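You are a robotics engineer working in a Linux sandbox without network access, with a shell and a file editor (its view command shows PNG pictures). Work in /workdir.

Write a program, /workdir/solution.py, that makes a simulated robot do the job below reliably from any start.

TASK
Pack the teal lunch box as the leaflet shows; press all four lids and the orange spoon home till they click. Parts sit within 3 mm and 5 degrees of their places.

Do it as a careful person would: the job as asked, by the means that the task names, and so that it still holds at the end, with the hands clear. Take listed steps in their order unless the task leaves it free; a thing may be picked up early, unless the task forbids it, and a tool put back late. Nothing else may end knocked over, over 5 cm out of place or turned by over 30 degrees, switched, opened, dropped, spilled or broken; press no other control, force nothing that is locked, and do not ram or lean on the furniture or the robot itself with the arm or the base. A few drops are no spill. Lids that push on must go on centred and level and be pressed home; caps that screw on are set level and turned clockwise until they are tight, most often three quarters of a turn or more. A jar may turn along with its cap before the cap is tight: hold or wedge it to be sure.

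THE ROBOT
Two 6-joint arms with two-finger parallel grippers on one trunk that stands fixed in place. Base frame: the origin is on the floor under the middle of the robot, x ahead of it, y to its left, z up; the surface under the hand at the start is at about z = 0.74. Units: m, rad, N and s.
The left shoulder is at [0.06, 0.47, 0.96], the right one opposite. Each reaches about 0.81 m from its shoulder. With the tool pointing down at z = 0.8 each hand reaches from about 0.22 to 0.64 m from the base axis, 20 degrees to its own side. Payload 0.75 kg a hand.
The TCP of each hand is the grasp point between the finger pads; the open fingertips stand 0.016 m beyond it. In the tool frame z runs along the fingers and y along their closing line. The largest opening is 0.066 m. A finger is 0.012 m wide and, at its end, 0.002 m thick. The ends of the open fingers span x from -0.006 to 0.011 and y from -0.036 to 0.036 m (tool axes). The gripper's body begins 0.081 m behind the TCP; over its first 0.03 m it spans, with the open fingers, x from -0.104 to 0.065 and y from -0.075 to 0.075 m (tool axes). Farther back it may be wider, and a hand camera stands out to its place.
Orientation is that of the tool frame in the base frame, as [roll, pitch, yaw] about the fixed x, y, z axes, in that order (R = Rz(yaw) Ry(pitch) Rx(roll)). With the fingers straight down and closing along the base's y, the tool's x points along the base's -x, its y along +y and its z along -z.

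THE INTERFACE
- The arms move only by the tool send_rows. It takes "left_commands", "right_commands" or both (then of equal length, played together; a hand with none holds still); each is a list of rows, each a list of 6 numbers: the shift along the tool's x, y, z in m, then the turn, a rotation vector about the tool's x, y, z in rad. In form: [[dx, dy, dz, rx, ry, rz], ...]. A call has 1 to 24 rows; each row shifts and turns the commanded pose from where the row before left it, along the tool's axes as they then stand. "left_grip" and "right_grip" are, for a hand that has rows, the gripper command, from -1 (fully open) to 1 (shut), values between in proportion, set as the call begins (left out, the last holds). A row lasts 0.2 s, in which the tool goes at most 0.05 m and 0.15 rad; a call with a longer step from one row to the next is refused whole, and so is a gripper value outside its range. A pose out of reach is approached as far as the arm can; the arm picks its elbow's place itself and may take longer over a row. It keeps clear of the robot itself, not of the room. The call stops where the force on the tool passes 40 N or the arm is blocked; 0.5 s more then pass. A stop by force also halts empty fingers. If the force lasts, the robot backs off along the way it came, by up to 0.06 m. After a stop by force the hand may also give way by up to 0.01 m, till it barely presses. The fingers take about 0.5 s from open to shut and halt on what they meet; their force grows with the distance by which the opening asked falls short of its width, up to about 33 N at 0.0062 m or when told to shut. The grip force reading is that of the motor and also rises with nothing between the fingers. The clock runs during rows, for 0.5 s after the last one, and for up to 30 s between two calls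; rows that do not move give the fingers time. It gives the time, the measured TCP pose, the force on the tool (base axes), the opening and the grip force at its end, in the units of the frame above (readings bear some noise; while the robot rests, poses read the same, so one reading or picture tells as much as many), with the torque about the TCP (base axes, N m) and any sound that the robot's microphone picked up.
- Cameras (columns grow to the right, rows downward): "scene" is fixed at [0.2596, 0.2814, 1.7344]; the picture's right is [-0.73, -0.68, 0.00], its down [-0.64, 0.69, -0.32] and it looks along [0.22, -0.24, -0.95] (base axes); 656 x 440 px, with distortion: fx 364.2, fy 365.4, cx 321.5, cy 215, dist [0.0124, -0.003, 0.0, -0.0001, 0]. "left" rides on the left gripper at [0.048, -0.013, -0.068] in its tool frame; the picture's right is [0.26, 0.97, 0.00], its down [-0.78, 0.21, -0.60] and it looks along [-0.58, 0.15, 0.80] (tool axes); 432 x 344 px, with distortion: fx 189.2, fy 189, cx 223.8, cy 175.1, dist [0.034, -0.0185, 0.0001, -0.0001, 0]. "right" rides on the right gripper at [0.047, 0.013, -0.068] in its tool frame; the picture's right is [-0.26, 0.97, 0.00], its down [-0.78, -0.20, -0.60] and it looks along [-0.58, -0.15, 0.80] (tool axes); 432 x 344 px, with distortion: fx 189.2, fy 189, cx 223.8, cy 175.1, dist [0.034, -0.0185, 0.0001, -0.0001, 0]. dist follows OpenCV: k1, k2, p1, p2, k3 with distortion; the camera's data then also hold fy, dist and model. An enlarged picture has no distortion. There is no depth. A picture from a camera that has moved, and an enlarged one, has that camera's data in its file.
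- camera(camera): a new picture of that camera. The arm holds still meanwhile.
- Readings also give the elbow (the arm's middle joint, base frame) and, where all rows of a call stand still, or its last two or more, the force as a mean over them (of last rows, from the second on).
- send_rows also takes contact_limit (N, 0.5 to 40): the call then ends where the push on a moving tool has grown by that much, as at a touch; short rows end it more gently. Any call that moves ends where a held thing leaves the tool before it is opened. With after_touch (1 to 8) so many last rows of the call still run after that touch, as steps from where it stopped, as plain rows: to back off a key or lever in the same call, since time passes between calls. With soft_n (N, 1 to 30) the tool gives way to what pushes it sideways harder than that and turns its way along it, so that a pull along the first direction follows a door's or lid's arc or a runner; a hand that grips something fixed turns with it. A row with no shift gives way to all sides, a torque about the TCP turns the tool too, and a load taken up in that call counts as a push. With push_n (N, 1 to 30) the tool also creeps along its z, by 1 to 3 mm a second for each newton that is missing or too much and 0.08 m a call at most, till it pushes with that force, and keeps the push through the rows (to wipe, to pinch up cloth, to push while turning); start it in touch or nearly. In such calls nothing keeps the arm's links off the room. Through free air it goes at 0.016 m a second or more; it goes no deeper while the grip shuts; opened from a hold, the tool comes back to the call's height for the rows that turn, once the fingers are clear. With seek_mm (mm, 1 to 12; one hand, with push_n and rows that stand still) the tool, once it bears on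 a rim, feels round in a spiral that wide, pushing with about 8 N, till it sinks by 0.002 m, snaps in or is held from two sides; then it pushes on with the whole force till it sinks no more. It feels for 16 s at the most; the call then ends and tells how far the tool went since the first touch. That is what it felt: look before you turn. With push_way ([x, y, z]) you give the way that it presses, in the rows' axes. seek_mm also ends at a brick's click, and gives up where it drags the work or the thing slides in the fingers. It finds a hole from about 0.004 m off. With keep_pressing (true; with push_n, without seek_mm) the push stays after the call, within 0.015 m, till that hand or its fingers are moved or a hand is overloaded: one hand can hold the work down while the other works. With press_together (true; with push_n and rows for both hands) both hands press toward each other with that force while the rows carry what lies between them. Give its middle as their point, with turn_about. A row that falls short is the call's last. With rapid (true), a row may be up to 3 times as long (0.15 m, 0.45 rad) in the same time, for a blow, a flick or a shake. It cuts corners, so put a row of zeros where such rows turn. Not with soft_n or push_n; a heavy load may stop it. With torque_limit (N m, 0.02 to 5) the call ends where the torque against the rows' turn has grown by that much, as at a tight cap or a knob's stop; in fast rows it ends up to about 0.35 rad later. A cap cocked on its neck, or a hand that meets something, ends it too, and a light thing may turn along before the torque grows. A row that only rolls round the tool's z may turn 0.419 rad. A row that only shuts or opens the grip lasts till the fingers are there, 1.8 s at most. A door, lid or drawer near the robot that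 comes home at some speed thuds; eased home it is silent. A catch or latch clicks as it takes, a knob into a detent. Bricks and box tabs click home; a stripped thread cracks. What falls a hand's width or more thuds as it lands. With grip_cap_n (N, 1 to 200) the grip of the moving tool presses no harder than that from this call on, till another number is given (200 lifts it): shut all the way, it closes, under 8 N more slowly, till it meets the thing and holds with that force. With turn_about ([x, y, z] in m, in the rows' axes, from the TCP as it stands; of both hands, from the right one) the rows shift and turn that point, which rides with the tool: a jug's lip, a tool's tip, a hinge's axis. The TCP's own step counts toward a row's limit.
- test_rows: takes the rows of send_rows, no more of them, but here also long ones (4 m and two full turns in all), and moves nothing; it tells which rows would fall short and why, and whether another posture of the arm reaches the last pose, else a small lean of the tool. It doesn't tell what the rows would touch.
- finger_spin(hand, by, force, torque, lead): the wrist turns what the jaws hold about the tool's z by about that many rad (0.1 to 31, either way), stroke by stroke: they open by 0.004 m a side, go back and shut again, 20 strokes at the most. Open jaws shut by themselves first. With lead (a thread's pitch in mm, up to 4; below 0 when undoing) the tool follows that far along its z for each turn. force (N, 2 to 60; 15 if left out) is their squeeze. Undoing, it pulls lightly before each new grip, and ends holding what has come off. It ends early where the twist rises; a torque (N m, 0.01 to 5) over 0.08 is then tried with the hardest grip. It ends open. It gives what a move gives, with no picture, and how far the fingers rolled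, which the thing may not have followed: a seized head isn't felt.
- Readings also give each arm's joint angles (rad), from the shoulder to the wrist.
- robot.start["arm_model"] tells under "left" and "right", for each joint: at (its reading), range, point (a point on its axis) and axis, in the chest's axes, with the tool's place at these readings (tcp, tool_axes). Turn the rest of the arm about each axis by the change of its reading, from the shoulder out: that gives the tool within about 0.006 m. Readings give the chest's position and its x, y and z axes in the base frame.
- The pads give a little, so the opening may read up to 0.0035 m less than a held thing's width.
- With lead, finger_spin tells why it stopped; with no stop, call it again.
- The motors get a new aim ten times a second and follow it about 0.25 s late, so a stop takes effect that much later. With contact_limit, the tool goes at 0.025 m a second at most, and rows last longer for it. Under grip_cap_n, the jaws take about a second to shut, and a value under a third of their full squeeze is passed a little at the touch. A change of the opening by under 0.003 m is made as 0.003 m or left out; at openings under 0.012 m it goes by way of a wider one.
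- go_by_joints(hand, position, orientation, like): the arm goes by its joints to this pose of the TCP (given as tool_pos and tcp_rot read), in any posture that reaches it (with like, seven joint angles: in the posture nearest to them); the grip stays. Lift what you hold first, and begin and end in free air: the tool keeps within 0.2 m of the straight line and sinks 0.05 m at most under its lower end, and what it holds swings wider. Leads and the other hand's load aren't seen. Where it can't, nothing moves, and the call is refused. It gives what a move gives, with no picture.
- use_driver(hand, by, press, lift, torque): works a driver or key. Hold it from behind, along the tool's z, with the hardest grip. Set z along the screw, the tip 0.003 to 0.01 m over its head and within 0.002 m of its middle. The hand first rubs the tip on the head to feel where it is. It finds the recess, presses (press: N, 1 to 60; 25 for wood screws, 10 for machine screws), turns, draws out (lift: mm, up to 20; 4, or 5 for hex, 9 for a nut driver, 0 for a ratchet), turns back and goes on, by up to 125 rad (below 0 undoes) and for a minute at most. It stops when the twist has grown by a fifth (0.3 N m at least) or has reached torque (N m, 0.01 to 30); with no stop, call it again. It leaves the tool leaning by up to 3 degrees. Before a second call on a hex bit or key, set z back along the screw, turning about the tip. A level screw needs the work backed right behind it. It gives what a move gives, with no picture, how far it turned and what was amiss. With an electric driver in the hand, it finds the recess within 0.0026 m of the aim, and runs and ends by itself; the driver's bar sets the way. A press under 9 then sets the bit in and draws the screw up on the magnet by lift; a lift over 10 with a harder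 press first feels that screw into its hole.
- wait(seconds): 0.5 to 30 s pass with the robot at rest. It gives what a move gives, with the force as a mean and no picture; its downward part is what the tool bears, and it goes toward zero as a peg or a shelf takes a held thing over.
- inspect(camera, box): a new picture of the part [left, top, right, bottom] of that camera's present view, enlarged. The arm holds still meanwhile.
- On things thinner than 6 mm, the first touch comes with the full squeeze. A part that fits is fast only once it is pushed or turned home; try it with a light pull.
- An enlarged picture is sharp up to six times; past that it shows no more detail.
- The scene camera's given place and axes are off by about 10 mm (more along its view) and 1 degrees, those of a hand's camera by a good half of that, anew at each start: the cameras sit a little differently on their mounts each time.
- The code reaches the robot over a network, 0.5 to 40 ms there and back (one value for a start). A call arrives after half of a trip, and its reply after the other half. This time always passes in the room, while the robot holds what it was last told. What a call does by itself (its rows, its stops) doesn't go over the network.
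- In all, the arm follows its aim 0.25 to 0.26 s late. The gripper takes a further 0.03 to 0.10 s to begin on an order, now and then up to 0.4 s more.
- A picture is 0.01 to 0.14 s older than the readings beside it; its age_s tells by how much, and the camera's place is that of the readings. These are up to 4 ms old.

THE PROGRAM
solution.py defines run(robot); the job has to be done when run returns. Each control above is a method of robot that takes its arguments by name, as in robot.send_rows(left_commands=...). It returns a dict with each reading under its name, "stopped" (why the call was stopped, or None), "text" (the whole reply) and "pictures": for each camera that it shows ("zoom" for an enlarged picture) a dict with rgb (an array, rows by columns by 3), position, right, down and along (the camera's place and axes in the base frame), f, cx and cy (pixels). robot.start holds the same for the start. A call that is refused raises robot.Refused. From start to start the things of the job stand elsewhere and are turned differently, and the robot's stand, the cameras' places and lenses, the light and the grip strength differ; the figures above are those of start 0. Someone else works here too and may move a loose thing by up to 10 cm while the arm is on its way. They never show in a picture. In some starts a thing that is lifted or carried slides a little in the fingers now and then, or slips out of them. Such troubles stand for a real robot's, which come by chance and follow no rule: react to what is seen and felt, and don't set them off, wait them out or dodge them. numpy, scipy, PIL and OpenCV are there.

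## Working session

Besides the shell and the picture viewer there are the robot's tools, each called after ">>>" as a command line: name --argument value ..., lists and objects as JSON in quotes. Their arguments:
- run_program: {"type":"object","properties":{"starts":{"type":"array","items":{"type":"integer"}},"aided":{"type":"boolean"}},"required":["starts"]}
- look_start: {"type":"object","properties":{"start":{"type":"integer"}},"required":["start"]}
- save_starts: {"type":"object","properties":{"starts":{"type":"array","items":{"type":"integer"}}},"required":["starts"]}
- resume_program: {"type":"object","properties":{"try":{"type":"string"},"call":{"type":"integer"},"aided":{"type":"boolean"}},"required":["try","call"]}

Start 0 reads:
time: 0.0
left_tool_pos: [0.3301, 0.1254, 0.9941]
left_tcp_rot: [3.124, -0.014, 3.138]
left_force: [0.6, -0.1, 0.0]
left_moment: [-0.01, 0.01, 0.0]
left_grip_width: 0.0659
left_grip_force: 0.1
left_joint angles: [0.906, 0.297, 0.0, 1.395, 0.002, 1.475, 0.902]
left_elbow: [0.1489, 0.356, 1.2301]
right_tool_pos: [0.3658, -0.2013, 0.9829]
right_tcp_rot: [-3.128, -0.015, -3.14]
right_force: [0.2, -0.2, -0.5]
right_moment: [-0.01, 0.04, 0.03]
right_grip_width: 0.0659
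right_grip_force: 0.1
right_joint angles: [0.721, 0.199, 0.0, 1.573, 0.0, 1.393, 0.717]
right_elbow: [0.1481, -0.3918, 1.242]
chest position: [0.0, 0.0001, 0.9599]
chest axes: [[1.0, 0.0, 0.0], [0.0, 1.0, 0.0], [0.0, 0.0, 1.0]]
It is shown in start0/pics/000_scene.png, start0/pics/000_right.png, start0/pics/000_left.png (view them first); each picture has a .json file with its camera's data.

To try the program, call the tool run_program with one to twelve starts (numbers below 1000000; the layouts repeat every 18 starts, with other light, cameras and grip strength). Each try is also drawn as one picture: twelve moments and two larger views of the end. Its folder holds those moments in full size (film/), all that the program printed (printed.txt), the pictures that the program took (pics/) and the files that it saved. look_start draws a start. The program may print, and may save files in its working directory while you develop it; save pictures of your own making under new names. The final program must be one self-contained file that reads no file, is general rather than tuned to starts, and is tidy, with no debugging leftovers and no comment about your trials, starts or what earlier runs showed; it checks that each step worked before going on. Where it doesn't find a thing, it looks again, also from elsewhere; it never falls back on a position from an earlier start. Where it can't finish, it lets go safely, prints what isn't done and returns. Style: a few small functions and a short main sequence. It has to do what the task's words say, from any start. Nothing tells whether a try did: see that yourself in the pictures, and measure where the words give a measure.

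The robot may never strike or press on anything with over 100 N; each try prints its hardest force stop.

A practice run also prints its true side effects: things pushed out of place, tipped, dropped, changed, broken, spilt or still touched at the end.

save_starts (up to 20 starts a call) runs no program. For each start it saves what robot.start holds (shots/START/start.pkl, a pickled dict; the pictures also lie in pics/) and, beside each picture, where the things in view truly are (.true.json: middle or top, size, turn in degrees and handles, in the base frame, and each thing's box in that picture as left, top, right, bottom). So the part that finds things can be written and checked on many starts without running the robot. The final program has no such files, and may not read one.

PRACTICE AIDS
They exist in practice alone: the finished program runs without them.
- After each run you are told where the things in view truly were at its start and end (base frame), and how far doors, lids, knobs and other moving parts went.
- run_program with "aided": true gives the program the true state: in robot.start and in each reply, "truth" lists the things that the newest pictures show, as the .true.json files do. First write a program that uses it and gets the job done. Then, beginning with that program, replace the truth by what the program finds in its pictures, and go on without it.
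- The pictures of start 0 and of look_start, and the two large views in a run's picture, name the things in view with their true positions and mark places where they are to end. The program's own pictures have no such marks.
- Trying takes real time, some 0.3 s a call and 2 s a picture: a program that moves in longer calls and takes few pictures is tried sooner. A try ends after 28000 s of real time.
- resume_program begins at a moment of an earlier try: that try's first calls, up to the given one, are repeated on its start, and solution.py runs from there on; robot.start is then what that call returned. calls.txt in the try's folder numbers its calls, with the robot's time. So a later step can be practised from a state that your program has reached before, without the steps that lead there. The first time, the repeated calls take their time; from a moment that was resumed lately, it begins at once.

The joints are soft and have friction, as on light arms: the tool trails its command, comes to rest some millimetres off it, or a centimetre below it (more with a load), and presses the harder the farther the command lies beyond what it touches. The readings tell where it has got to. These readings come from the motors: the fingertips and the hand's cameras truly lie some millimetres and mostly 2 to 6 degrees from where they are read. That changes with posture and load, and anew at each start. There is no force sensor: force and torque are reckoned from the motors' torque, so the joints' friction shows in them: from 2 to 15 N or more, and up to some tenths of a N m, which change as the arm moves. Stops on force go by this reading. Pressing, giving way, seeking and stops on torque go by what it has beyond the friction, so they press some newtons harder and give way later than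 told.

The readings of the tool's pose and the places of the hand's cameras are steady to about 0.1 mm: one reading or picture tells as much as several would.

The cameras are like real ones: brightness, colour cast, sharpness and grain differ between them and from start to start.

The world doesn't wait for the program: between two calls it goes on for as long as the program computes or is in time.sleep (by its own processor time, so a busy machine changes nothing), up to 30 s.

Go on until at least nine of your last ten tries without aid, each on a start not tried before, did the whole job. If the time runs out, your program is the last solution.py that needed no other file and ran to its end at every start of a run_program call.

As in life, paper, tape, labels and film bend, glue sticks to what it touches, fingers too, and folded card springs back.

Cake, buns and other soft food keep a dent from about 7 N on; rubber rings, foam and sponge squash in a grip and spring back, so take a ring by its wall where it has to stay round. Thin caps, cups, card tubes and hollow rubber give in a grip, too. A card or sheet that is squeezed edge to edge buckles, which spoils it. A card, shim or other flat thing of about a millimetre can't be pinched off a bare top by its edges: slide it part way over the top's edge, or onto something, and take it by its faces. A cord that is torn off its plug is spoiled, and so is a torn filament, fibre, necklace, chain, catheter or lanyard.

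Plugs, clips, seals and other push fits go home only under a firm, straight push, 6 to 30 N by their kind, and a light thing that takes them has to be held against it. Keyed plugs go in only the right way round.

```bash
cd /workdir; ls -laR . | head -50; cat start0/pics/*.json; nproc; free -g; python3 -c "import cv2, scipy, numpy; print(cv2.__version__, scipy.__version__, numpy.__version__)"
```

```text
.:
total 16
drwxr-xr-x  4 agent agent 4096 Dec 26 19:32 .
drwxr-xr-x 22 root  root  4096 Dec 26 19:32 ..
drwxr-xr-x  2 agent agent 4096 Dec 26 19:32 pics
drwxr-xr-x  3 agent agent 4096 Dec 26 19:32 start0

./pics:
total 8
drwxr-xr-x 2 agent agent 4096 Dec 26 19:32 .
drwxr-xr-x 4 agent agent 4096 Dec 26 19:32 ..

./start0:
total 12
drwxr-xr-x 3 agent agent 4096 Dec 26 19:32 .
drwxr-xr-x 4 agent agent 4096 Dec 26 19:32 ..
drwxr-xr-x 2 agent agent 4096 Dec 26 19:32 pics

./start0/pics:
total 900
drwxr-xr-x 2 agent agent   4096 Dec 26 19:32 .
drwxr-xr-x 3 agent agent   4096 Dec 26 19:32 ..
-rw-r--r-- 1 agent agent    275 Jan  1  1970 000_left.json
-rw-r--r-- 1 agent agent 239655 Jan  1  1970 000_left.png
-rw-r--r-- 1 agent agent    278 Jan  1  1970 000_right.json
-rw-r--r-- 1 agent agent 204429 Jan  1  1970 000_right.png
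-rw-r--r-- 1 agent agent    274 Jan  1  1970 000_scene.json
-rw-r--r-- 1 agent agent 451195 Jan  1  1970 000_scene.png
{"position": [0.2838, 0.1113, 1.0634], "right": [-0.2522, 0.9675, 0.0222], "down": [0.786, 0.1914, 0.5878], "along": [0.5644, 0.1657, -0.8087], "f": 189.2, "cx": 223.8, "cy": 175.1, "fy": 189.0, "dist": [0.034, -0.0185, 0.0001, -0.0001, 0], "model": "radial", "age_s": 0.029}{"position": [0.3185, -0.1873, 1.0513], "right": [0.2539, 0.967, -0.0181], "down": [0.7869, -0.1956, 0.5852], "along": [0.5624, -0.1629, -0.8107], "f": 189.2, "cx": 223.8, "cy": 175.1, "fy": 189.0, "dist": [0.034, -0.0185, 0.0001, -0.0001, 0], "model": "radial", "age_s": 0.037}{"position": [0.2596, 0.2814, 1.7344], "right": [-0.7331, -0.6801, 0.0], "down": [-0.6433, 0.6935, -0.3245], "along": [0.2207, -0.2379, -0.9459], "f": 364.2, "cx": 321.5, "cy": 215.0, "fy": 365.4, "dist": [0.0124, -0.003, 0.0, -0.0001, 0], "model": "radial", "age_s": 0.064}2
               total        used        free      shared  buff/cache   available
Mem:               3           0           3           0           0           3
Swap:              0           0           0
4.12.0 1.16.1 2.3.5
```

View /workdir/start0/pics/000_scene.png

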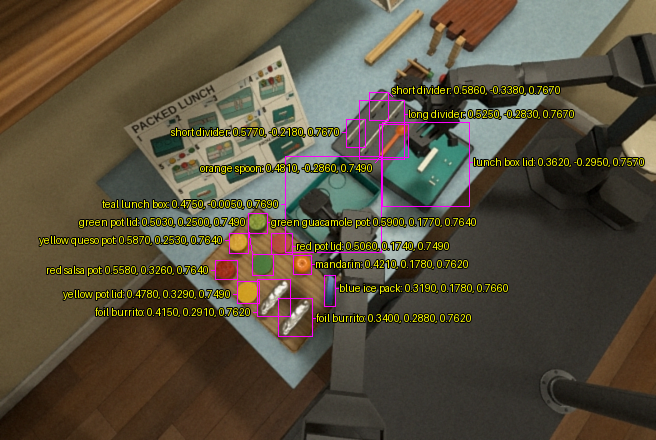

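View /workdir/start0/pics/000_right.png

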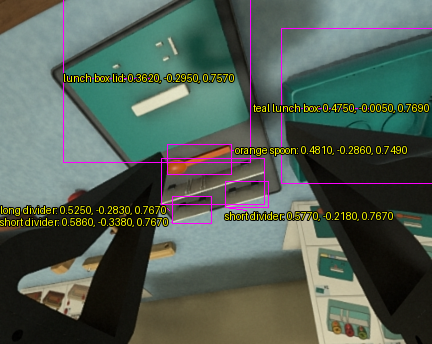

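View /workdir/start0/pics/000_left.png

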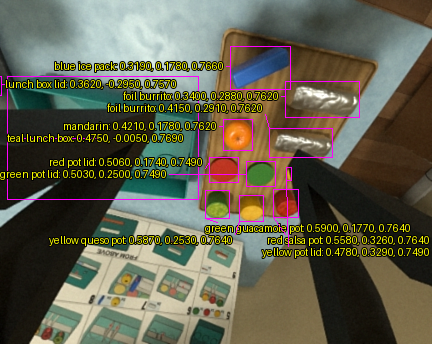

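>>> save_starts --starts '[0,1,2,3,4,5,6,7,8,9,10,11,12,13,14,15,16,17]'

```text
shots/0: start.pkl, pics/000_scene.true.json, pics/000_right.true.json, pics/000_left.true.json
shots/1: start.pkl, pics/000_scene.true.json, pics/000_right.true.json, pics/000_left.true.json
shots/2: start.pkl, pics/000_scene.true.json, pics/000_right.true.json, pics/000_left.true.json
shots/3: start.pkl, pics/000_scene.true.json, pics/000_right.true.json, pics/000_left.true.json
shots/4: start.pkl, pics/000_scene.true.json, pics/000_right.true.json, pics/000_left.true.json
shots/5: start.pkl, pics/000_scene.true.json, pics/000_right.true.json, pics/000_left.true.json
shots/6: start.pkl, pics/000_scene.true.json, pics/000_right.true.json, pics/000_left.true.json
shots/7: start.pkl, pics/000_scene.true.json, pics/000_right.true.json, pics/000_left.true.json
shots/8: start.pkl, pics/000_scene.true.json, pics/000_right.true.json, pics/000_left.true.json
shots/9: start.pkl, pics/000_scene.true.json, pics/000_right.true.json, pics/000_left.true.json
shots/10: start.pkl, pics/000_scene.true.json, pics/000_right.true.json, pics/000_left.true.json
shots/11: start.pkl, pics/000_scene.true.json, pics/000_right.true.json, pics/000_left.true.json
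shots/12: start.pkl, pics/000_scene.true.json, pics/000_right.true.json, pics/000_left.true.json
shots/13: start.pkl, pics/000_scene.true.json, pics/000_right.true.json, pics/000_left.true.json
shots/14: start.pkl, pics/000_scene.true.json, pics/000_right.true.json, pics/000_left.true.json
shots/15: start.pkl, pics/000_scene.true.json, pics/000_right.true.json, pics/000_left.true.json
shots/16: start.pkl, pics/000_scene.true.json, pics/000_right.true.json, pics/000_left.true.json
shots/17: start.pkl, pics/000_scene.true.json, pics/000_right.true.json, pics/000_left.true.json
```

```bash
cd /workdir; ls -la shots/0 shots/0/pics; cat shots/0/pics/000_scene.true.json; echo; python3 -c "
import pickle
s=pickle.load(open('shots/0/start.pkl','rb'))
for k,v in s.items():
    if k=='pictures':
        for c,p in v.items():
            print(c,{a:(b.shape if hasattr(b,'shape') and a=='rgb' else b) for a,b in p.items()})
    else: print(k,':',v)
"
```

```text
shots/0:
total 1736
drwxr-xr-x  3 agent agent    4096 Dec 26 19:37 .
drwxr-xr-x 20 agent agent    4096 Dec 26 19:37 ..
drwxr-xr-x  2 agent agent    4096 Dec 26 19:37 pics
-rw-r--r--  1 agent agent 1762517 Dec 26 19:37 start.pkl

shots/0/pics:
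total 896
drwxr-xr-x 2 agent agent   4096 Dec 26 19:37 .
drwxr-xr-x 3 agent agent   4096 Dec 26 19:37 ..
-rw-r--r-- 1 agent agent    275 Jan  1  1970 000_left.json
-rw-r--r-- 1 agent agent 233061 Jan  1  1970 000_left.png
-rw-r--r-- 1 agent agent   2675 Jan  1  1970 000_left.true.json
-rw-r--r-- 1 agent agent    278 Jan  1  1970 000_right.json
-rw-r--r-- 1 agent agent 203202 Jan  1  1970 000_right.png
-rw-r--r-- 1 agent agent   2509 Jan  1  1970 000_right.true.json
-rw-r--r-- 1 agent agent    274 Jan  1  1970 000_scene.json
-rw-r--r-- 1 agent agent 445103 Jan  1  1970 000_scene.png
-rw-r--r-- 1 agent agent   2801 Jan  1  1970 000_scene.true.json
{"time_s": 0.0, "things": [{"name": "teal lunch box", "centre": [0.475, -0.005, 0.769], "size": [0.228, 0.158, 0.058], "yaw": -90.0, "tilt": 0, "foot_top_z": [0.74, 0.798], "box": [285, 156, 381, 252]}, {"name": "long divider", "centre": [0.525, -0.283, 0.767], "size": [0.221, 0.007, 0.046], "yaw": -85.0, "tilt": 0, "foot_top_z": [0.744, 0.79], "box": [359, 100, 404, 159]}, {"name": "short divider", "centre": [0.577, -0.218, 0.767], "size": [0.086, 0.003, 0.046], "yaw": -85.0, "tilt": 0, "foot_top_z": [0.744, 0.79], "box": [346, 119, 365, 147]}, {"name": "short divider", "centre": [0.586, -0.338, 0.767], "size": [0.086, 0.003, 0.046], "yaw": -85.0, "tilt": 0, "foot_top_z": [0.744, 0.79], "box": [369, 92, 388, 120]}, {"name": "green guacamole pot", "centre": [0.59, 0.177, 0.764], "size": [0.05, 0.05, 0.04], "yaw": 2.0, "tilt": 0, "foot_top_z": [0.744, 0.784], "box": [248, 213, 267, 233]}, {"name": "red salsa pot", "centre": [0.558, 0.326, 0.764], "size": [0.05, 0.05, 0.04], "yaw": 115.0, "tilt": 0, "foot_top_z": [0.744, 0.784], "box": [215, 260, 237, 279]}, {"name": "yellow queso pot", "centre": [0.587, 0.253, 0.764], "size": [0.05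, 0.05, 0.04], "yaw": 2.0, "tilt": 0, "foot_top_z": [0.744, 0.784], "box": [229, 233, 248, 253]}, {"name": "foil burrito", "centre": [0.415, 0.291, 0.762], "size": [0.104, 0.036, 0.036], "yaw": -88.0, "tilt": 0, "foot_top_z": [0.744, 0.78], "box": [257, 279, 290, 316]}, {"name": "foil burrito", "centre": [0.34, 0.288, 0.762], "size": [0.104, 0.036, 0.036], "yaw": -88.0, "tilt": 0, "foot_top_z": [0.744, 0.78], "box": [278, 298, 312, 336]}, {"name": "blue ice pack", "centre": [0.319, 0.178, 0.766], "size": [0.072, 0.02, 0.045], "yaw": 125.0, "tilt": 0, "foot_top_z": [0.744, 0.789], "box": [324, 275, 335, 306]}, {"name": "mandarin", "centre": [0.421, 0.178, 0.762], "size": [0.05, 0.05, 0.037], "yaw": 2.0, "tilt": 0, "foot_top_z": [0.744, 0.781], "box": [293, 255, 311, 274]}, {"name": "green pot lid", "centre": [0.503, 0.25, 0.749], "size": [0.057, 0.057, 0.011], "yaw": 2.0, "tilt": 0, "foot_top_z": [0.744, 0.755], "box": [252, 254, 273, 275]}, {"name": "red pot lid", "centre": [0.506, 0.174, 0.749], "size": [0.057, 0.057, 0.011], "yaw": 2.0, "tilt": 0, "foot_top_z": [0.744, 0.755], "box": [271, 233, 292, 254]}, {"name": "yellow pot lid", "centre": [0.478, 0.329, 0.749], "size": [0.057, 0.057, 0.011], "yaw": -84.0, "tilt": 0, "foot_top_z": [0.744, 0.755], "box": [237, 281, 259, 303]}, {"name": "lunch box lid", "centre": [0.362, -0.295, 0.757], "size": [0.232, 0.162, 0.027], "yaw": -85.0, "tilt": 0, "foot_top_z": [0.744, 0.771], "box": [382, 122, 469, 206]}, {"name": "orange spoon", "centre": [0.481, -0.286, 0.749], "size": [0.133, 0.032, 0.011], "yaw": -85.0, "tilt": 0, "foot_top_z": [0.744, 0.755], "box": [379, 124, 408, 157]}]}
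stopped : None
text : time: 0.0
left_tool_pos: [0.3301, 0.1254, 0.9941]
left_tcp_rot: [3.124, -0.014, 3.138]
left_force: [0.6, -0.1, 0.0]
left_moment: [-0.01, 0.01, 0.0]
left_grip_width: 0.0659
left_grip_force: 0.1
left_joint angles: [0.906, 0.297, 0.0, 1.395, 0.002, 1.475, 0.902]
left_elbow: [0.1489, 0.356, 1.2301]
right_tool_pos: [0.3658, -0.2013, 0.9829]
right_tcp_rot: [-3.128, -0.015, -3.14]
right_force: [0.2, -0.2, -0.5]
right_moment: [-0.01, 0.04, 0.03]
right_grip_width: 0.0659
right_grip_force: 0.1
right_joint angles: [0.721, 0.199, 0.0, 1.573, 0.0, 1.393, 0.717]
right_elbow: [0.1481, -0.3918, 1.242]
chest position: [0.0, 0.0001, 0.9599]
chest axes: [[1.0, 0.0, 0.0], [0.0, 1.0, 0.0], [0.0, 0.0, 1.0]]
time : 0.0
left_tool_pos : [0.3301, 0.1254, 0.9941]
left_tcp_rot : [3.124, -0.014, 3.138]
left_force : [0.6, -0.1, 0.0]
left_moment : [-0.01, 0.01, 0.0]
left_grip_width : 0.0659
left_grip_force : 0.1
left_joint angles : [0.906, 0.297, 0.0, 1.395, 0.002, 1.475, 0.902]
left_elbow : [0.1489, 0.356, 1.2301]
right_tool_pos : [0.3658, -0.2013, 0.9829]
right_tcp_rot : [-3.128, -0.015, -3.14]
right_force : [0.2, -0.2, -0.5]
right_moment : [-0.01, 0.04, 0.03]
right_grip_width : 0.0659
right_grip_force : 0.1
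right_joint angles : [0.721, 0.199, 0.0, 1.573, 0.0, 1.393, 0.717]
right_elbow : [0.1481, -0.3918, 1.242]
chest position : [0.0, 0.0001, 0.9599]
chest axes : [[1.0, 0.0, 0.0], [0.0, 1.0, 0.0], [0.0, 0.0, 1.0]]
scene {'position': array([0.2596, 0.2814, 1.7344]), 'right': array([-0.7331, -0.6801,  0.    ]), 'down': array([-0.6433,  0.6935, -0.3245]), 'along': array([ 0.2207, -0.2379, -0.9459]), 'f': 364.2, 'cx': 321.5, 'cy': 215.0, 'fy': 365.4, 'dist': array([ 0.0124, -0.003 ,  0.    , -0.0001,  0.    ]), 'model': 'radial', 'age_s': 0.064, 'rgb': (440, 656, 3)}
right {'position': array([ 0.3185, -0.1873,  1.0513]), 'right': array([ 0.2539,  0.967 , -0.0181]), 'down': array([ 0.7869, -0.1956,  0.5852]), 'along': array([ 0.5624, -0.1629, -0.8107]), 'f': 189.2, 'cx': 223.8, 'cy': 175.1, 'fy': 189.0, 'dist': array([ 0.034 , -0.0185,  0.0001, -0.0001,  0.    ]), 'model': 'radial', 'age_s': 0.037, 'rgb': (344, 432, 3)}
left {'position': array([0.2838, 0.1113, 1.0634]), 'right': array([-0.2522,  0.9675,  0.0222]), 'down': array([0.786 , 0.1914, 0.5878]), 'along': array([ 0.5644,  0.1657, -0.8087]), 'f': 189.2, 'cx': 223.8, 'cy': 175.1, 'fy': 189.0, 'dist': array([ 0.034 , -0.0185,  0.0001, -0.0001,  0.    ]), 'model': 'radial', 'age_s': 0.029, 'rgb': (344, 432, 3)}
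arm_model : {'left': {'at': [0.90548, 0.29601, 0.0, 1.39417, 0.00105, 1.4748, 0.90146], 'range': [[-3.05433, 3.05433], [-1.81514, 1.22173], [0.0, 0.0], [0.03491, 3.10669], [-3.05433, 3.05433], [-1.8326, 2.19911], [-3.05433, 3.05433]], 'point': [[0.06, 0.47, -0.0481], [0.06, 0.47, 0.0], [0.06, 0.47, 0.0], [0.1492, 0.3564, 0.2696], [0.2718, 0.2001, 0.2458], [0.3331, 0.122, 0.2339], [0.3315, 0.1239, 0.1291]], 'axis': [[0.0, 0.0, -1.0], [0.7867, 0.6174, 0.0], [0.0, 0.0, 0.0], [0.7867, 0.6174, 0.0], [-0.613, 0.7811, 0.1191], [0.7866, 0.6175, -0.001], [0.0153, -0.0179, 0.9997]], 'slides': [False, False, False, False, False, False, False], 'tcp': [0.3301, 0.1256, 0.0342], 'tool_axes': [[-0.9999, 0.0029, 0.0145], [0.0031, 0.9998, 0.0178], [-0.0145, 0.0179, -0.9997]]}, 'right': {'at': [0.72117, 0.19862, 0.0, 1.57254, 0.00017, 1.39277, 0.71768], 'range': [[-3.05433, 3.05433], [-1.81514, 1.22173], [0.0, 0.0], [0.03491, 3.10669], [-3.05433, 3.05433], [-1.8326, 2.19911], [-3.05433, 3.05433]], 'point': [[0.06, -0.47, -0.048], [0.06, -0.47, 0.0], [0.06, -0.47, 0.0], [0.1483, -0.3924, 0.2823], [0.2955, -0.263, 0.2425], [0.3691, -0.1982, 0.2226], [0.3674, -0.1998, 0.1179]], 'axis': [[0.0, 0.0, 1.0], [-0.6602, 0.751, 0.0], [0.0, 0.0, 0.0], [-0.6602, 0.751, 0.0], [0.736, 0.647, -0.1991], [-0.6602, 0.7511, 0.0002], [-0.0169, -0.0146, -0.9998]], 'slides': [False, False, False, False, False, False, False], 'tcp': [0.3658, -0.2012, 0.0229], 'tool_axes': [[-0.9999, -0.0025, 0.0162], [-0.0027, 0.9999, -0.0146], [-0.0161, -0.0146, -0.9998]]}}
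```

```bash
cd /workdir; cat > solution.py <<'E'
def run(robot):
    for b in ([120,40,320,230],[120,80,230,160],[210,40,320,130],[150,130,260,230],[215,100,325,190],[270,140,400,260],[330,80,480,215],[200,200,345,350]):
        r=robot.inspect(camera="scene",box=b)
        print(r["text"]); print({k:(v.shape if k=='rgb' else v) for k,v in r["pictures"]["zoom"].items()})
    r=robot.inspect(camera="left",box=[30,200,250,344])
    r=robot.inspect(camera="right",box=[50,0,290,230])
    r=robot.inspect(camera="right",box=[150,130,280,230])
    r=robot.inspect(camera="right",box=[110,20,210,120])
E
python3 -c "
from PIL import Image
W=Image.new('RGB',(656*3,440*3))
for k in range(2):
  for i in range(9):
    W.paste(Image.open(f'shots/{i+9*k}/pics/000_scene.png'),(656*(i%3),440*(i//3)))
  W.save(f'pics/all{k}.png')
"
```

```text
(no output)
```

>>> run_program --starts '[0]'

```text
start 0: the program ran to its end; ended at 1 s after 12 calls; force stops 0; side effects: none; picture: runs/002_start0/film.png
truly, at the start (base frame, m): teal lunch box middle [0.475, -0.005, 0.769], turned -90.0 degrees; long divider middle [0.525, -0.283, 0.767], turned -85.0 degrees; short divider middle [0.577, -0.218, 0.767], turned -85.0 degrees; short divider middle [0.586, -0.338, 0.767], turned -85.0 degrees; green guacamole pot middle [0.59, 0.177, 0.764], turned 2.0 degrees; red salsa pot middle [0.558, 0.326, 0.764], turned 115.0 degrees; yellow queso pot middle [0.587, 0.253, 0.764], turned 2.0 degrees; foil burrito middle [0.415, 0.291, 0.762], turned -88.0 degrees; foil burrito middle [0.34, 0.288, 0.762], turned -88.0 degrees; blue ice pack middle [0.319, 0.178, 0.766], turned 125.0 degrees; mandarin middle [0.421, 0.178, 0.762], turned 2.0 degrees; green pot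 lid middle [0.503, 0.25, 0.749], turned 2.0 degrees; red pot lid middle [0.506, 0.174, 0.749], turned 2.0 degrees; yellow pot lid middle [0.478, 0.329, 0.749], turned -84.0 degrees; lunch box lid middle [0.362, -0.295, 0.757], turned -85.0 degrees; orange spoon middle [0.481, -0.286, 0.749], turned -85.0 degrees
truly, at the end (base frame, m): teal lunch box middle [0.475, -0.005, 0.769], turned -90.0 degrees; long divider middle [0.525, -0.283, 0.767], turned -85.0 degrees; short divider middle [0.577, -0.218, 0.767], turned -85.0 degrees; short divider middle [0.586, -0.338, 0.767], turned -85.0 degrees; green guacamole pot middle [0.59, 0.177, 0.764], turned 2.0 degrees; red salsa pot middle [0.558, 0.326, 0.764], turned 115.0 degrees; yellow queso pot middle [0.587, 0.253, 0.764], turned 2.0 degrees; foil burrito middle [0.415, 0.291, 0.762], turned -88.0 degrees; foil burrito middle [0.34, 0.288, 0.762], turned -88.0 degrees; blue ice pack middle [0.319, 0.178, 0.766], turned 125.0 degrees; mandarin middle [0.421, 0.178, 0.762], turned 2.0 degrees; green pot lid middle [0.503, 0.25, 0.749], turned 2.0 degrees; red pot lid middle [0.506, 0.174, 0.749], turned 2.0 degrees; yellow pot lid middle [0.478, 0.329, 0.749], turned -84.0 degrees; lunch box lid middle [0.362, -0.295, 0.757], turned -85.0 degrees; orange spoon middle [0.481, -0.286, 0.749], turned -85.0 degrees
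2.35 times; it has an f, cx and cy of its own
{'position': array([0.2596, 0.2814, 1.7344]), 'right': array([-0.7331, -0.6801,  0.    ]), 'down': array([-0.6433,  0.6935, -0.3245]), 'along': array([ 0.2207, -0.2379, -0.9459]), 'f': 855.5, 'cx': 565.4, 'cy': 408.5, 'age_s': 0.104, 'rgb': (444, 656, 3)}
5.58 times; it has an f, cx and cy of its own
{'position': array([0.2596, 0.2814, 1.7344]), 'right': array([-0.7331, -0.6801,  0.    ]), 'down': array([-0.6433,  0.6935, -0.3245]), 'along': array([ 0.2207, -0.2379, -0.9459]), 'f': 2030.5, 'cx': 1142.0, 'cy': 748.2, 'age_s': 0.087, 'rgb': (444, 656, 3)}
4.97 times; it has an f, cx and cy of its own
{'position': array([0.2596, 0.2814, 1.7344]), 'right': array([-0.7331, -0.6801,  0.    ]), 'down': array([-0.6433,  0.6935, -0.3245]), 'along': array([ 0.2207, -0.2379, -0.9459]), 'f': 1808.4, 'cx': 607.9, 'cy': 863.8, 'age_s': 0.071, 'rgb': (444, 656, 3)}
4.46 times; it has an f, cx and cy of its own
{'position': array([0.2596, 0.2814, 1.7344]), 'right': array([-0.7331, -0.6801,  0.    ]), 'down': array([-0.6433,  0.6935, -0.3245]), 'along': array([ 0.2207, -0.2379, -0.9459]), 'f': 1623.4, 'cx': 846.0, 'cy': 377.0, 'age_s': 0.111, 'rgb': (444, 656, 3)}
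4.95 times; it has an f, cx and cy of its own
{'position': array([0.2596, 0.2814, 1.7344]), 'right': array([-0.7331, -0.6801,  0.    ]), 'down': array([-0.6433,  0.6935, -0.3245]), 'along': array([ 0.2207, -0.2379, -0.9459]), 'f': 1803.4, 'cx': 582.5, 'cy': 566.9, 'age_s': 0.074, 'rgb': (444, 656, 3)}
3.71 times; it has an f, cx and cy of its own
{'position': array([0.2596, 0.2814, 1.7344]), 'right': array([-0.7331, -0.6801,  0.    ]), 'down': array([-0.6433,  0.6935, -0.3245]), 'along': array([ 0.2207, -0.2379, -0.9459]), 'f': 1351.3, 'cx': 277.9, 'cy': 277.3, 'age_s': 0.058, 'rgb': (444, 656, 3)}
3.30 times; it has an f, cx and cy of its own
{'position': array([0.2596, 0.2814, 1.7344]), 'right': array([-0.7331, -0.6801,  0.    ]), 'down': array([-0.6433,  0.6935, -0.3245]), 'along': array([ 0.2207, -0.2379, -0.9459]), 'f': 1202.7, 'cx': 52.7, 'cy': 443.7, 'age_s': 0.098, 'rgb': (444, 656, 3)}
2.97 times; it has an f, cx and cy of its own
{'position': array([0.2596, 0.2814, 1.7344]), 'right': array([-0.7331, -0.6801,  0.    ]), 'down': array([-0.6433,  0.6935, -0.3245]), 'along': array([ 0.2207, -0.2379, -0.9459]), 'f': 1082.9, 'cx': 473.3, 'cy': 44.4, 'age_s': 0.071, 'rgb': (444, 656, 3)}
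```

```bash
cd /workdir; ls runs/002_start0 runs/002_start0/*; cat runs/002_start0/calls.txt
```

```text
runs/002_start0/calls.txt
runs/002_start0/film.png
runs/002_start0/printed.txt
runs/002_start0/solution.py

runs/002_start0:
calls.txt
film
film.png
pics
printed.txt
solution.py

runs/002_start0/film:
00_0s.png
01_0s.png
02_0s.png
03_0s.png
04_0s.png
05_0s.png
06_1s.png
07_1s.png
08_1s.png
09_1s.png
10_1s.png
11_1s.png

runs/002_start0/pics:
000_left.json
000_left.png
000_right.json
000_right.png
000_scene.json
000_scene.png
001_zoom.json
001_zoom.png
002_zoom.json
002_zoom.png
003_zoom.json
003_zoom.png
004_zoom.json
004_zoom.png
005_zoom.json
005_zoom.png
006_zoom.json
006_zoom.png
007_zoom.json
007_zoom.png
008_zoom.json
008_zoom.png
009_zoom.json
009_zoom.png
010_zoom.json
010_zoom.png
011_zoom.json
011_zoom.png
012_zoom.json
012_zoom.png
1 0.0 s inspect
2 0.1 s inspect
3 0.1 s inspect
4 0.2 s inspect
5 0.2 s inspect
6 0.3 s inspect
7 0.3 s inspect
8 0.3 s inspect
9 0.4 s inspect
10 0.4 s inspect
11 0.5 s inspect
12 0.5 s inspect
```

View /workdir/pics/all0.png

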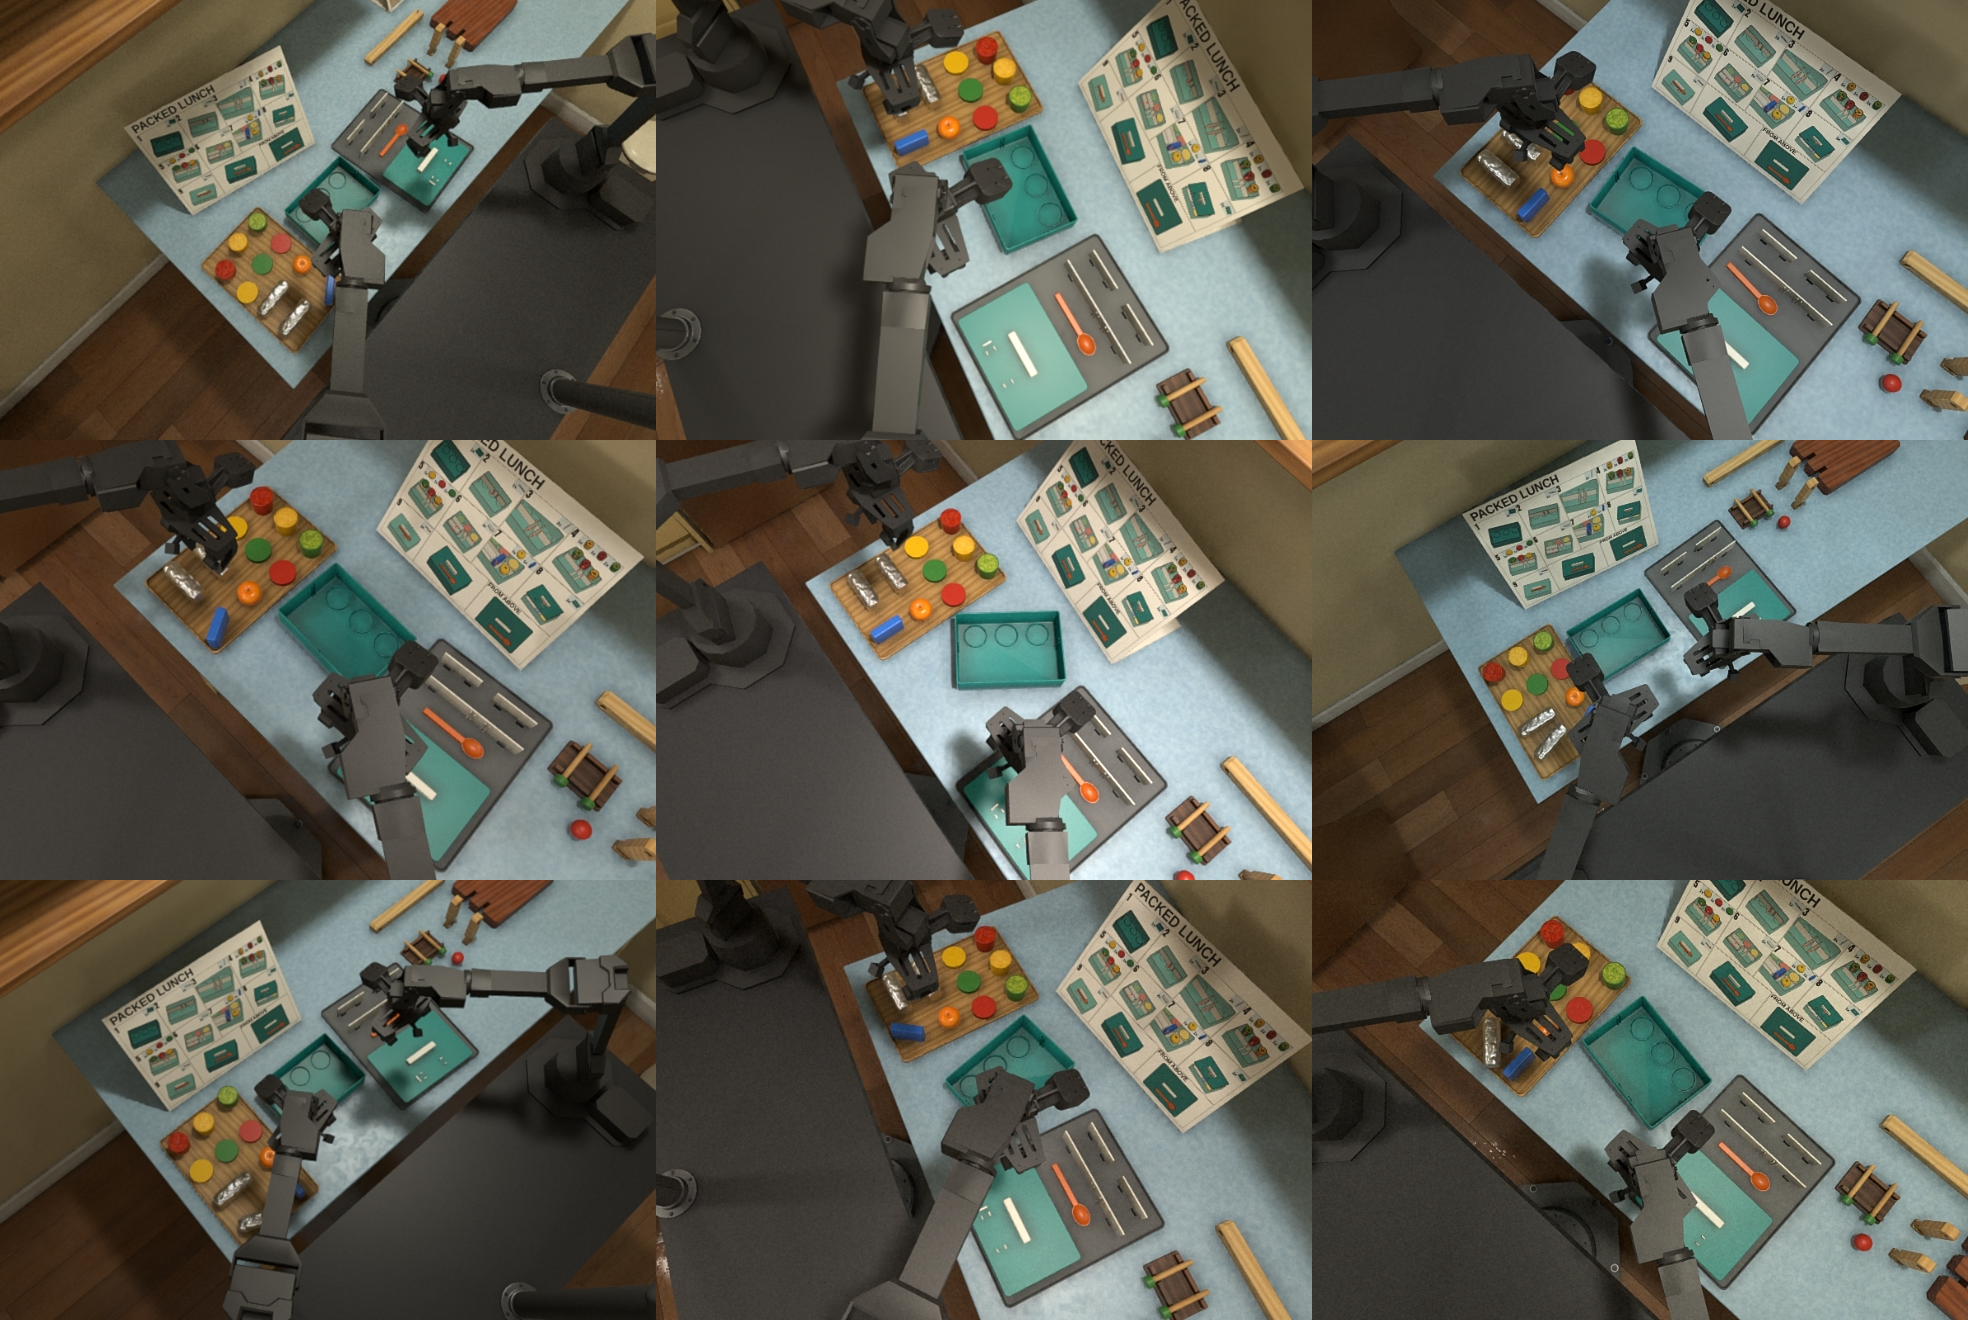

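```bash
cd /workdir; python3 -c "
from PIL import Image
W=Image.new('RGB',(656*2,444*2))
for i in range(4):
    W.paste(Image.open(f'runs/002_start0/pics/{i+2:03d}_zoom.png'),(656*(i%2),444*(i//2)))
W.save('pics/a.png')
W=Image.new('RGB',(656*3,444*2))
for i,k in enumerate([6,7,8,10,11,12]):
    W.paste(Image.open(f'runs/002_start0/pics/{k:03d}_zoom.png'),(656*(i%3),444*(i//3)))
W.save('pics/b.png')
"
```

```text
(no output)
```

View /workdir/pics/a.png

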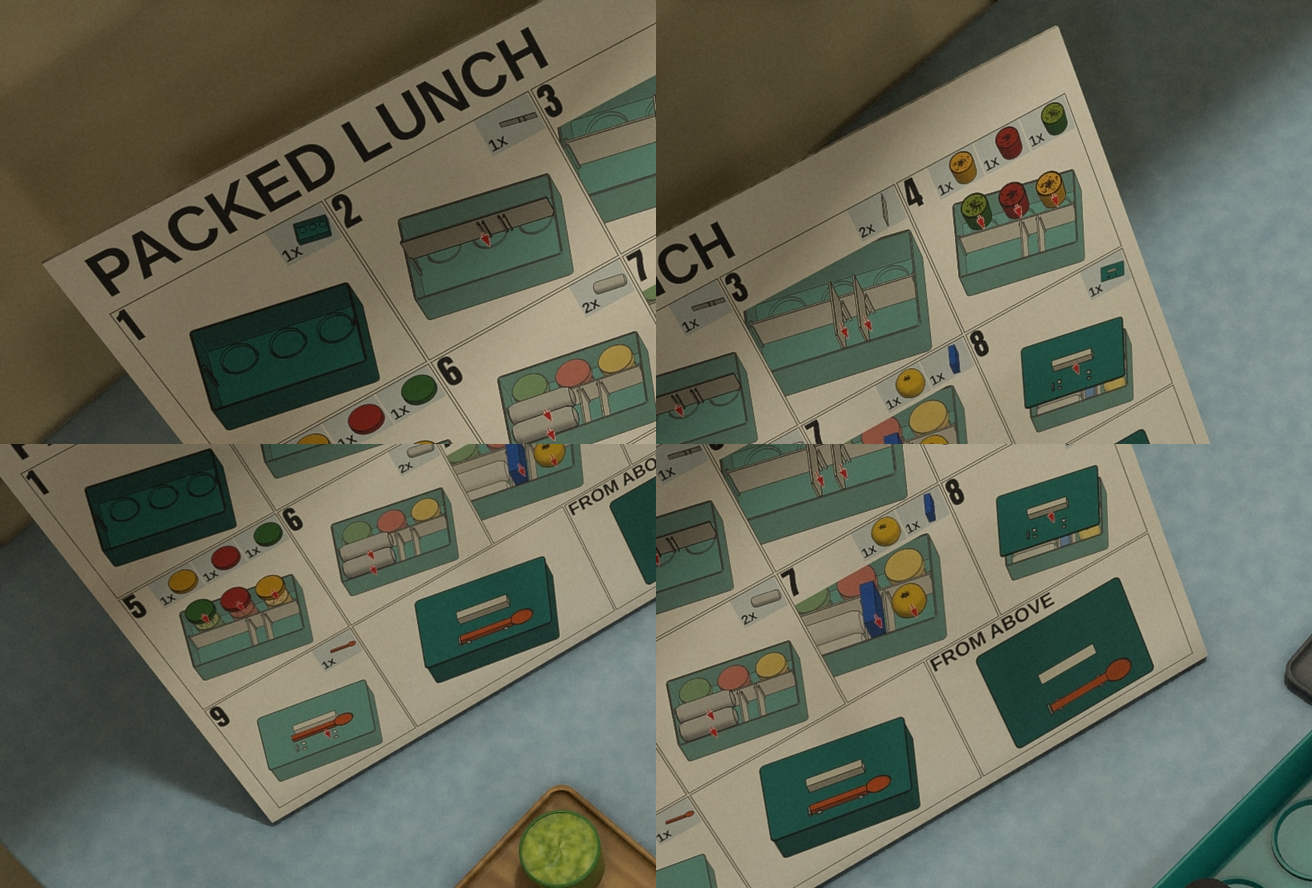

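View /workdir/pics/b.png

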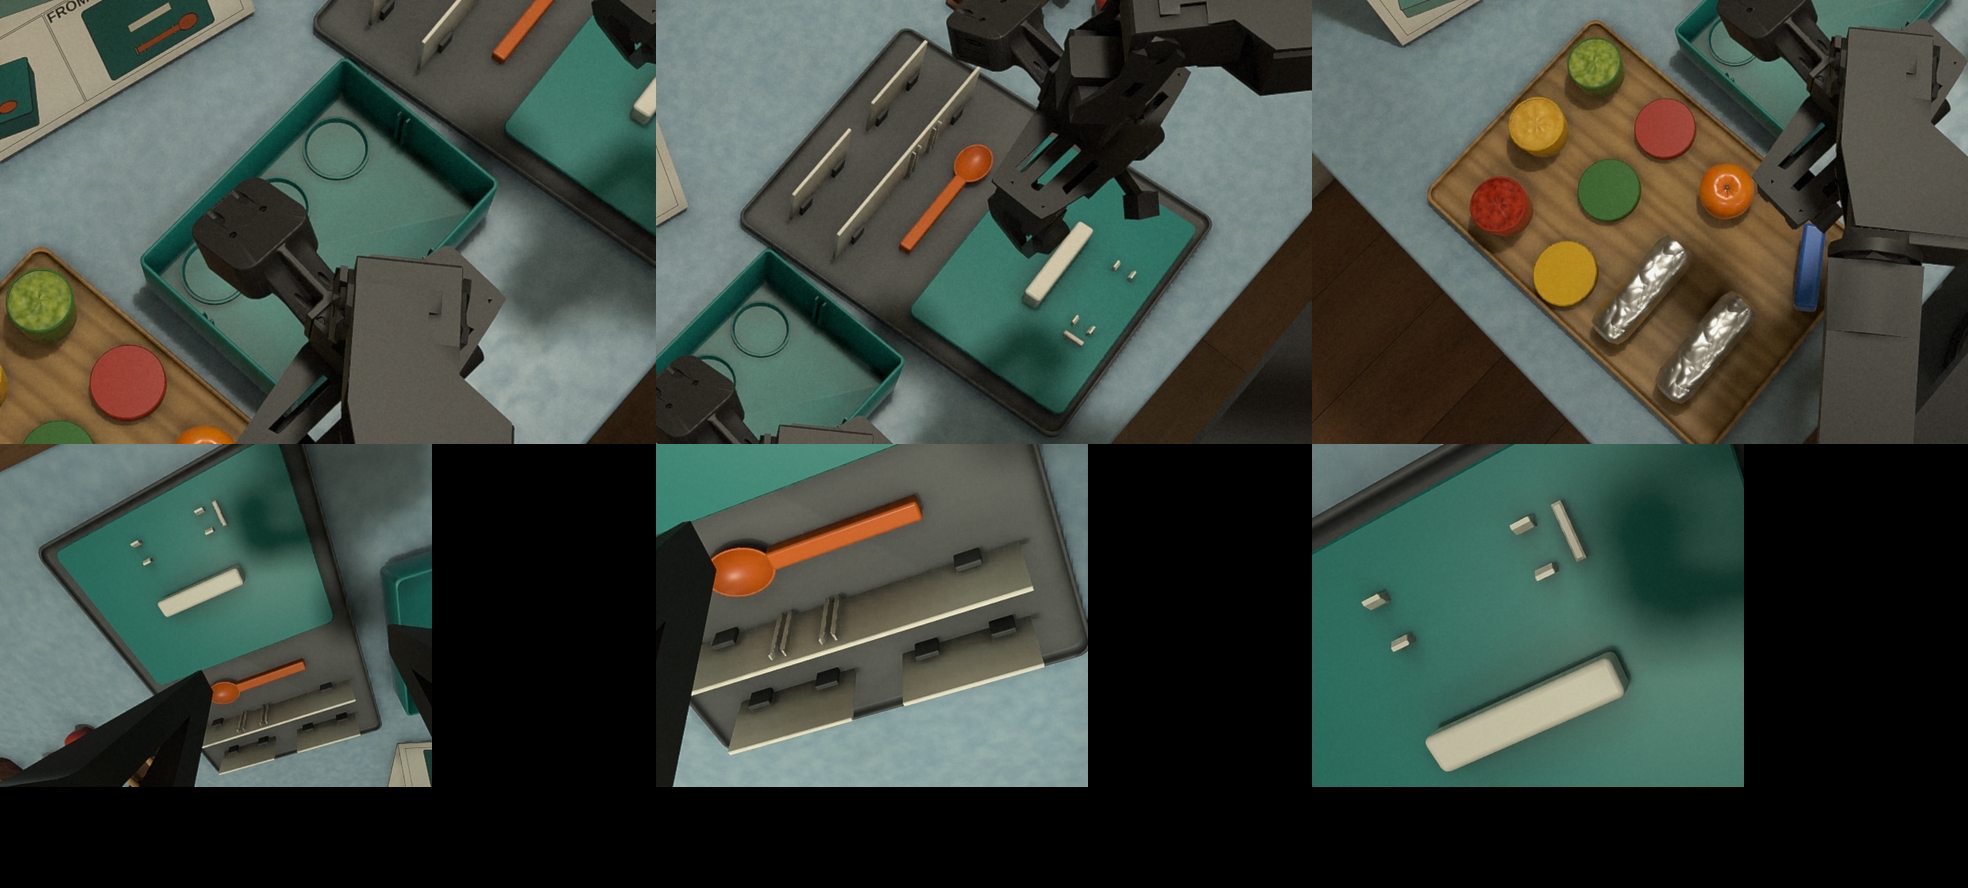

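```bash
cd /workdir; python3 -c "
import json,pickle
for i in range(18):
    T={}
    for c in ('scene','left','right'):
        for t in json.load(open(f'shots/{i}/pics/000_{c}.true.json'))['things']:
            T[(t['name'],tuple(t['centre']))]=t
    s=pickle.load(open(f'shots/{i}/start.pkl','rb'))
    print(i,len(T),'L',s['left_tool_pos'],'R',s['right_tool_pos'],'sh',s['arm_model']['left']['point'][1],s['chest position'],'cam',s['scene']['position'],s['scene']['f'],s['left']['f'],s['right']['f'])
    print('   ','; '.join(f\"{k[0].replace(' ','')[:9]} {t['centre'][0]:.3f},{t['centre'][1]:.3f},{t['yaw']:.0f}\" for k,t in sorted(T.items())), [t['foot_top_z'] for k,t in T.items() if 'teal' in k[0]], set((k[0][:6],tuple(t['size'])) for k,t in T.items()) if i==5 else '')
"
```

```text
Traceback (most recent call last):
  File "<string>", line 9, in <module>
    print(i,len(T),'L',s['left_tool_pos'],'R',s['right_tool_pos'],'sh',s['arm_model']['left']['point'][1],s['chest position'],'cam',s['scene']['position'],s['scene']['f'],s['left']['f'],s['right']['f'])
                                                                                                                                    ~^^^^^^^^^
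KeyError: 'scene'
```

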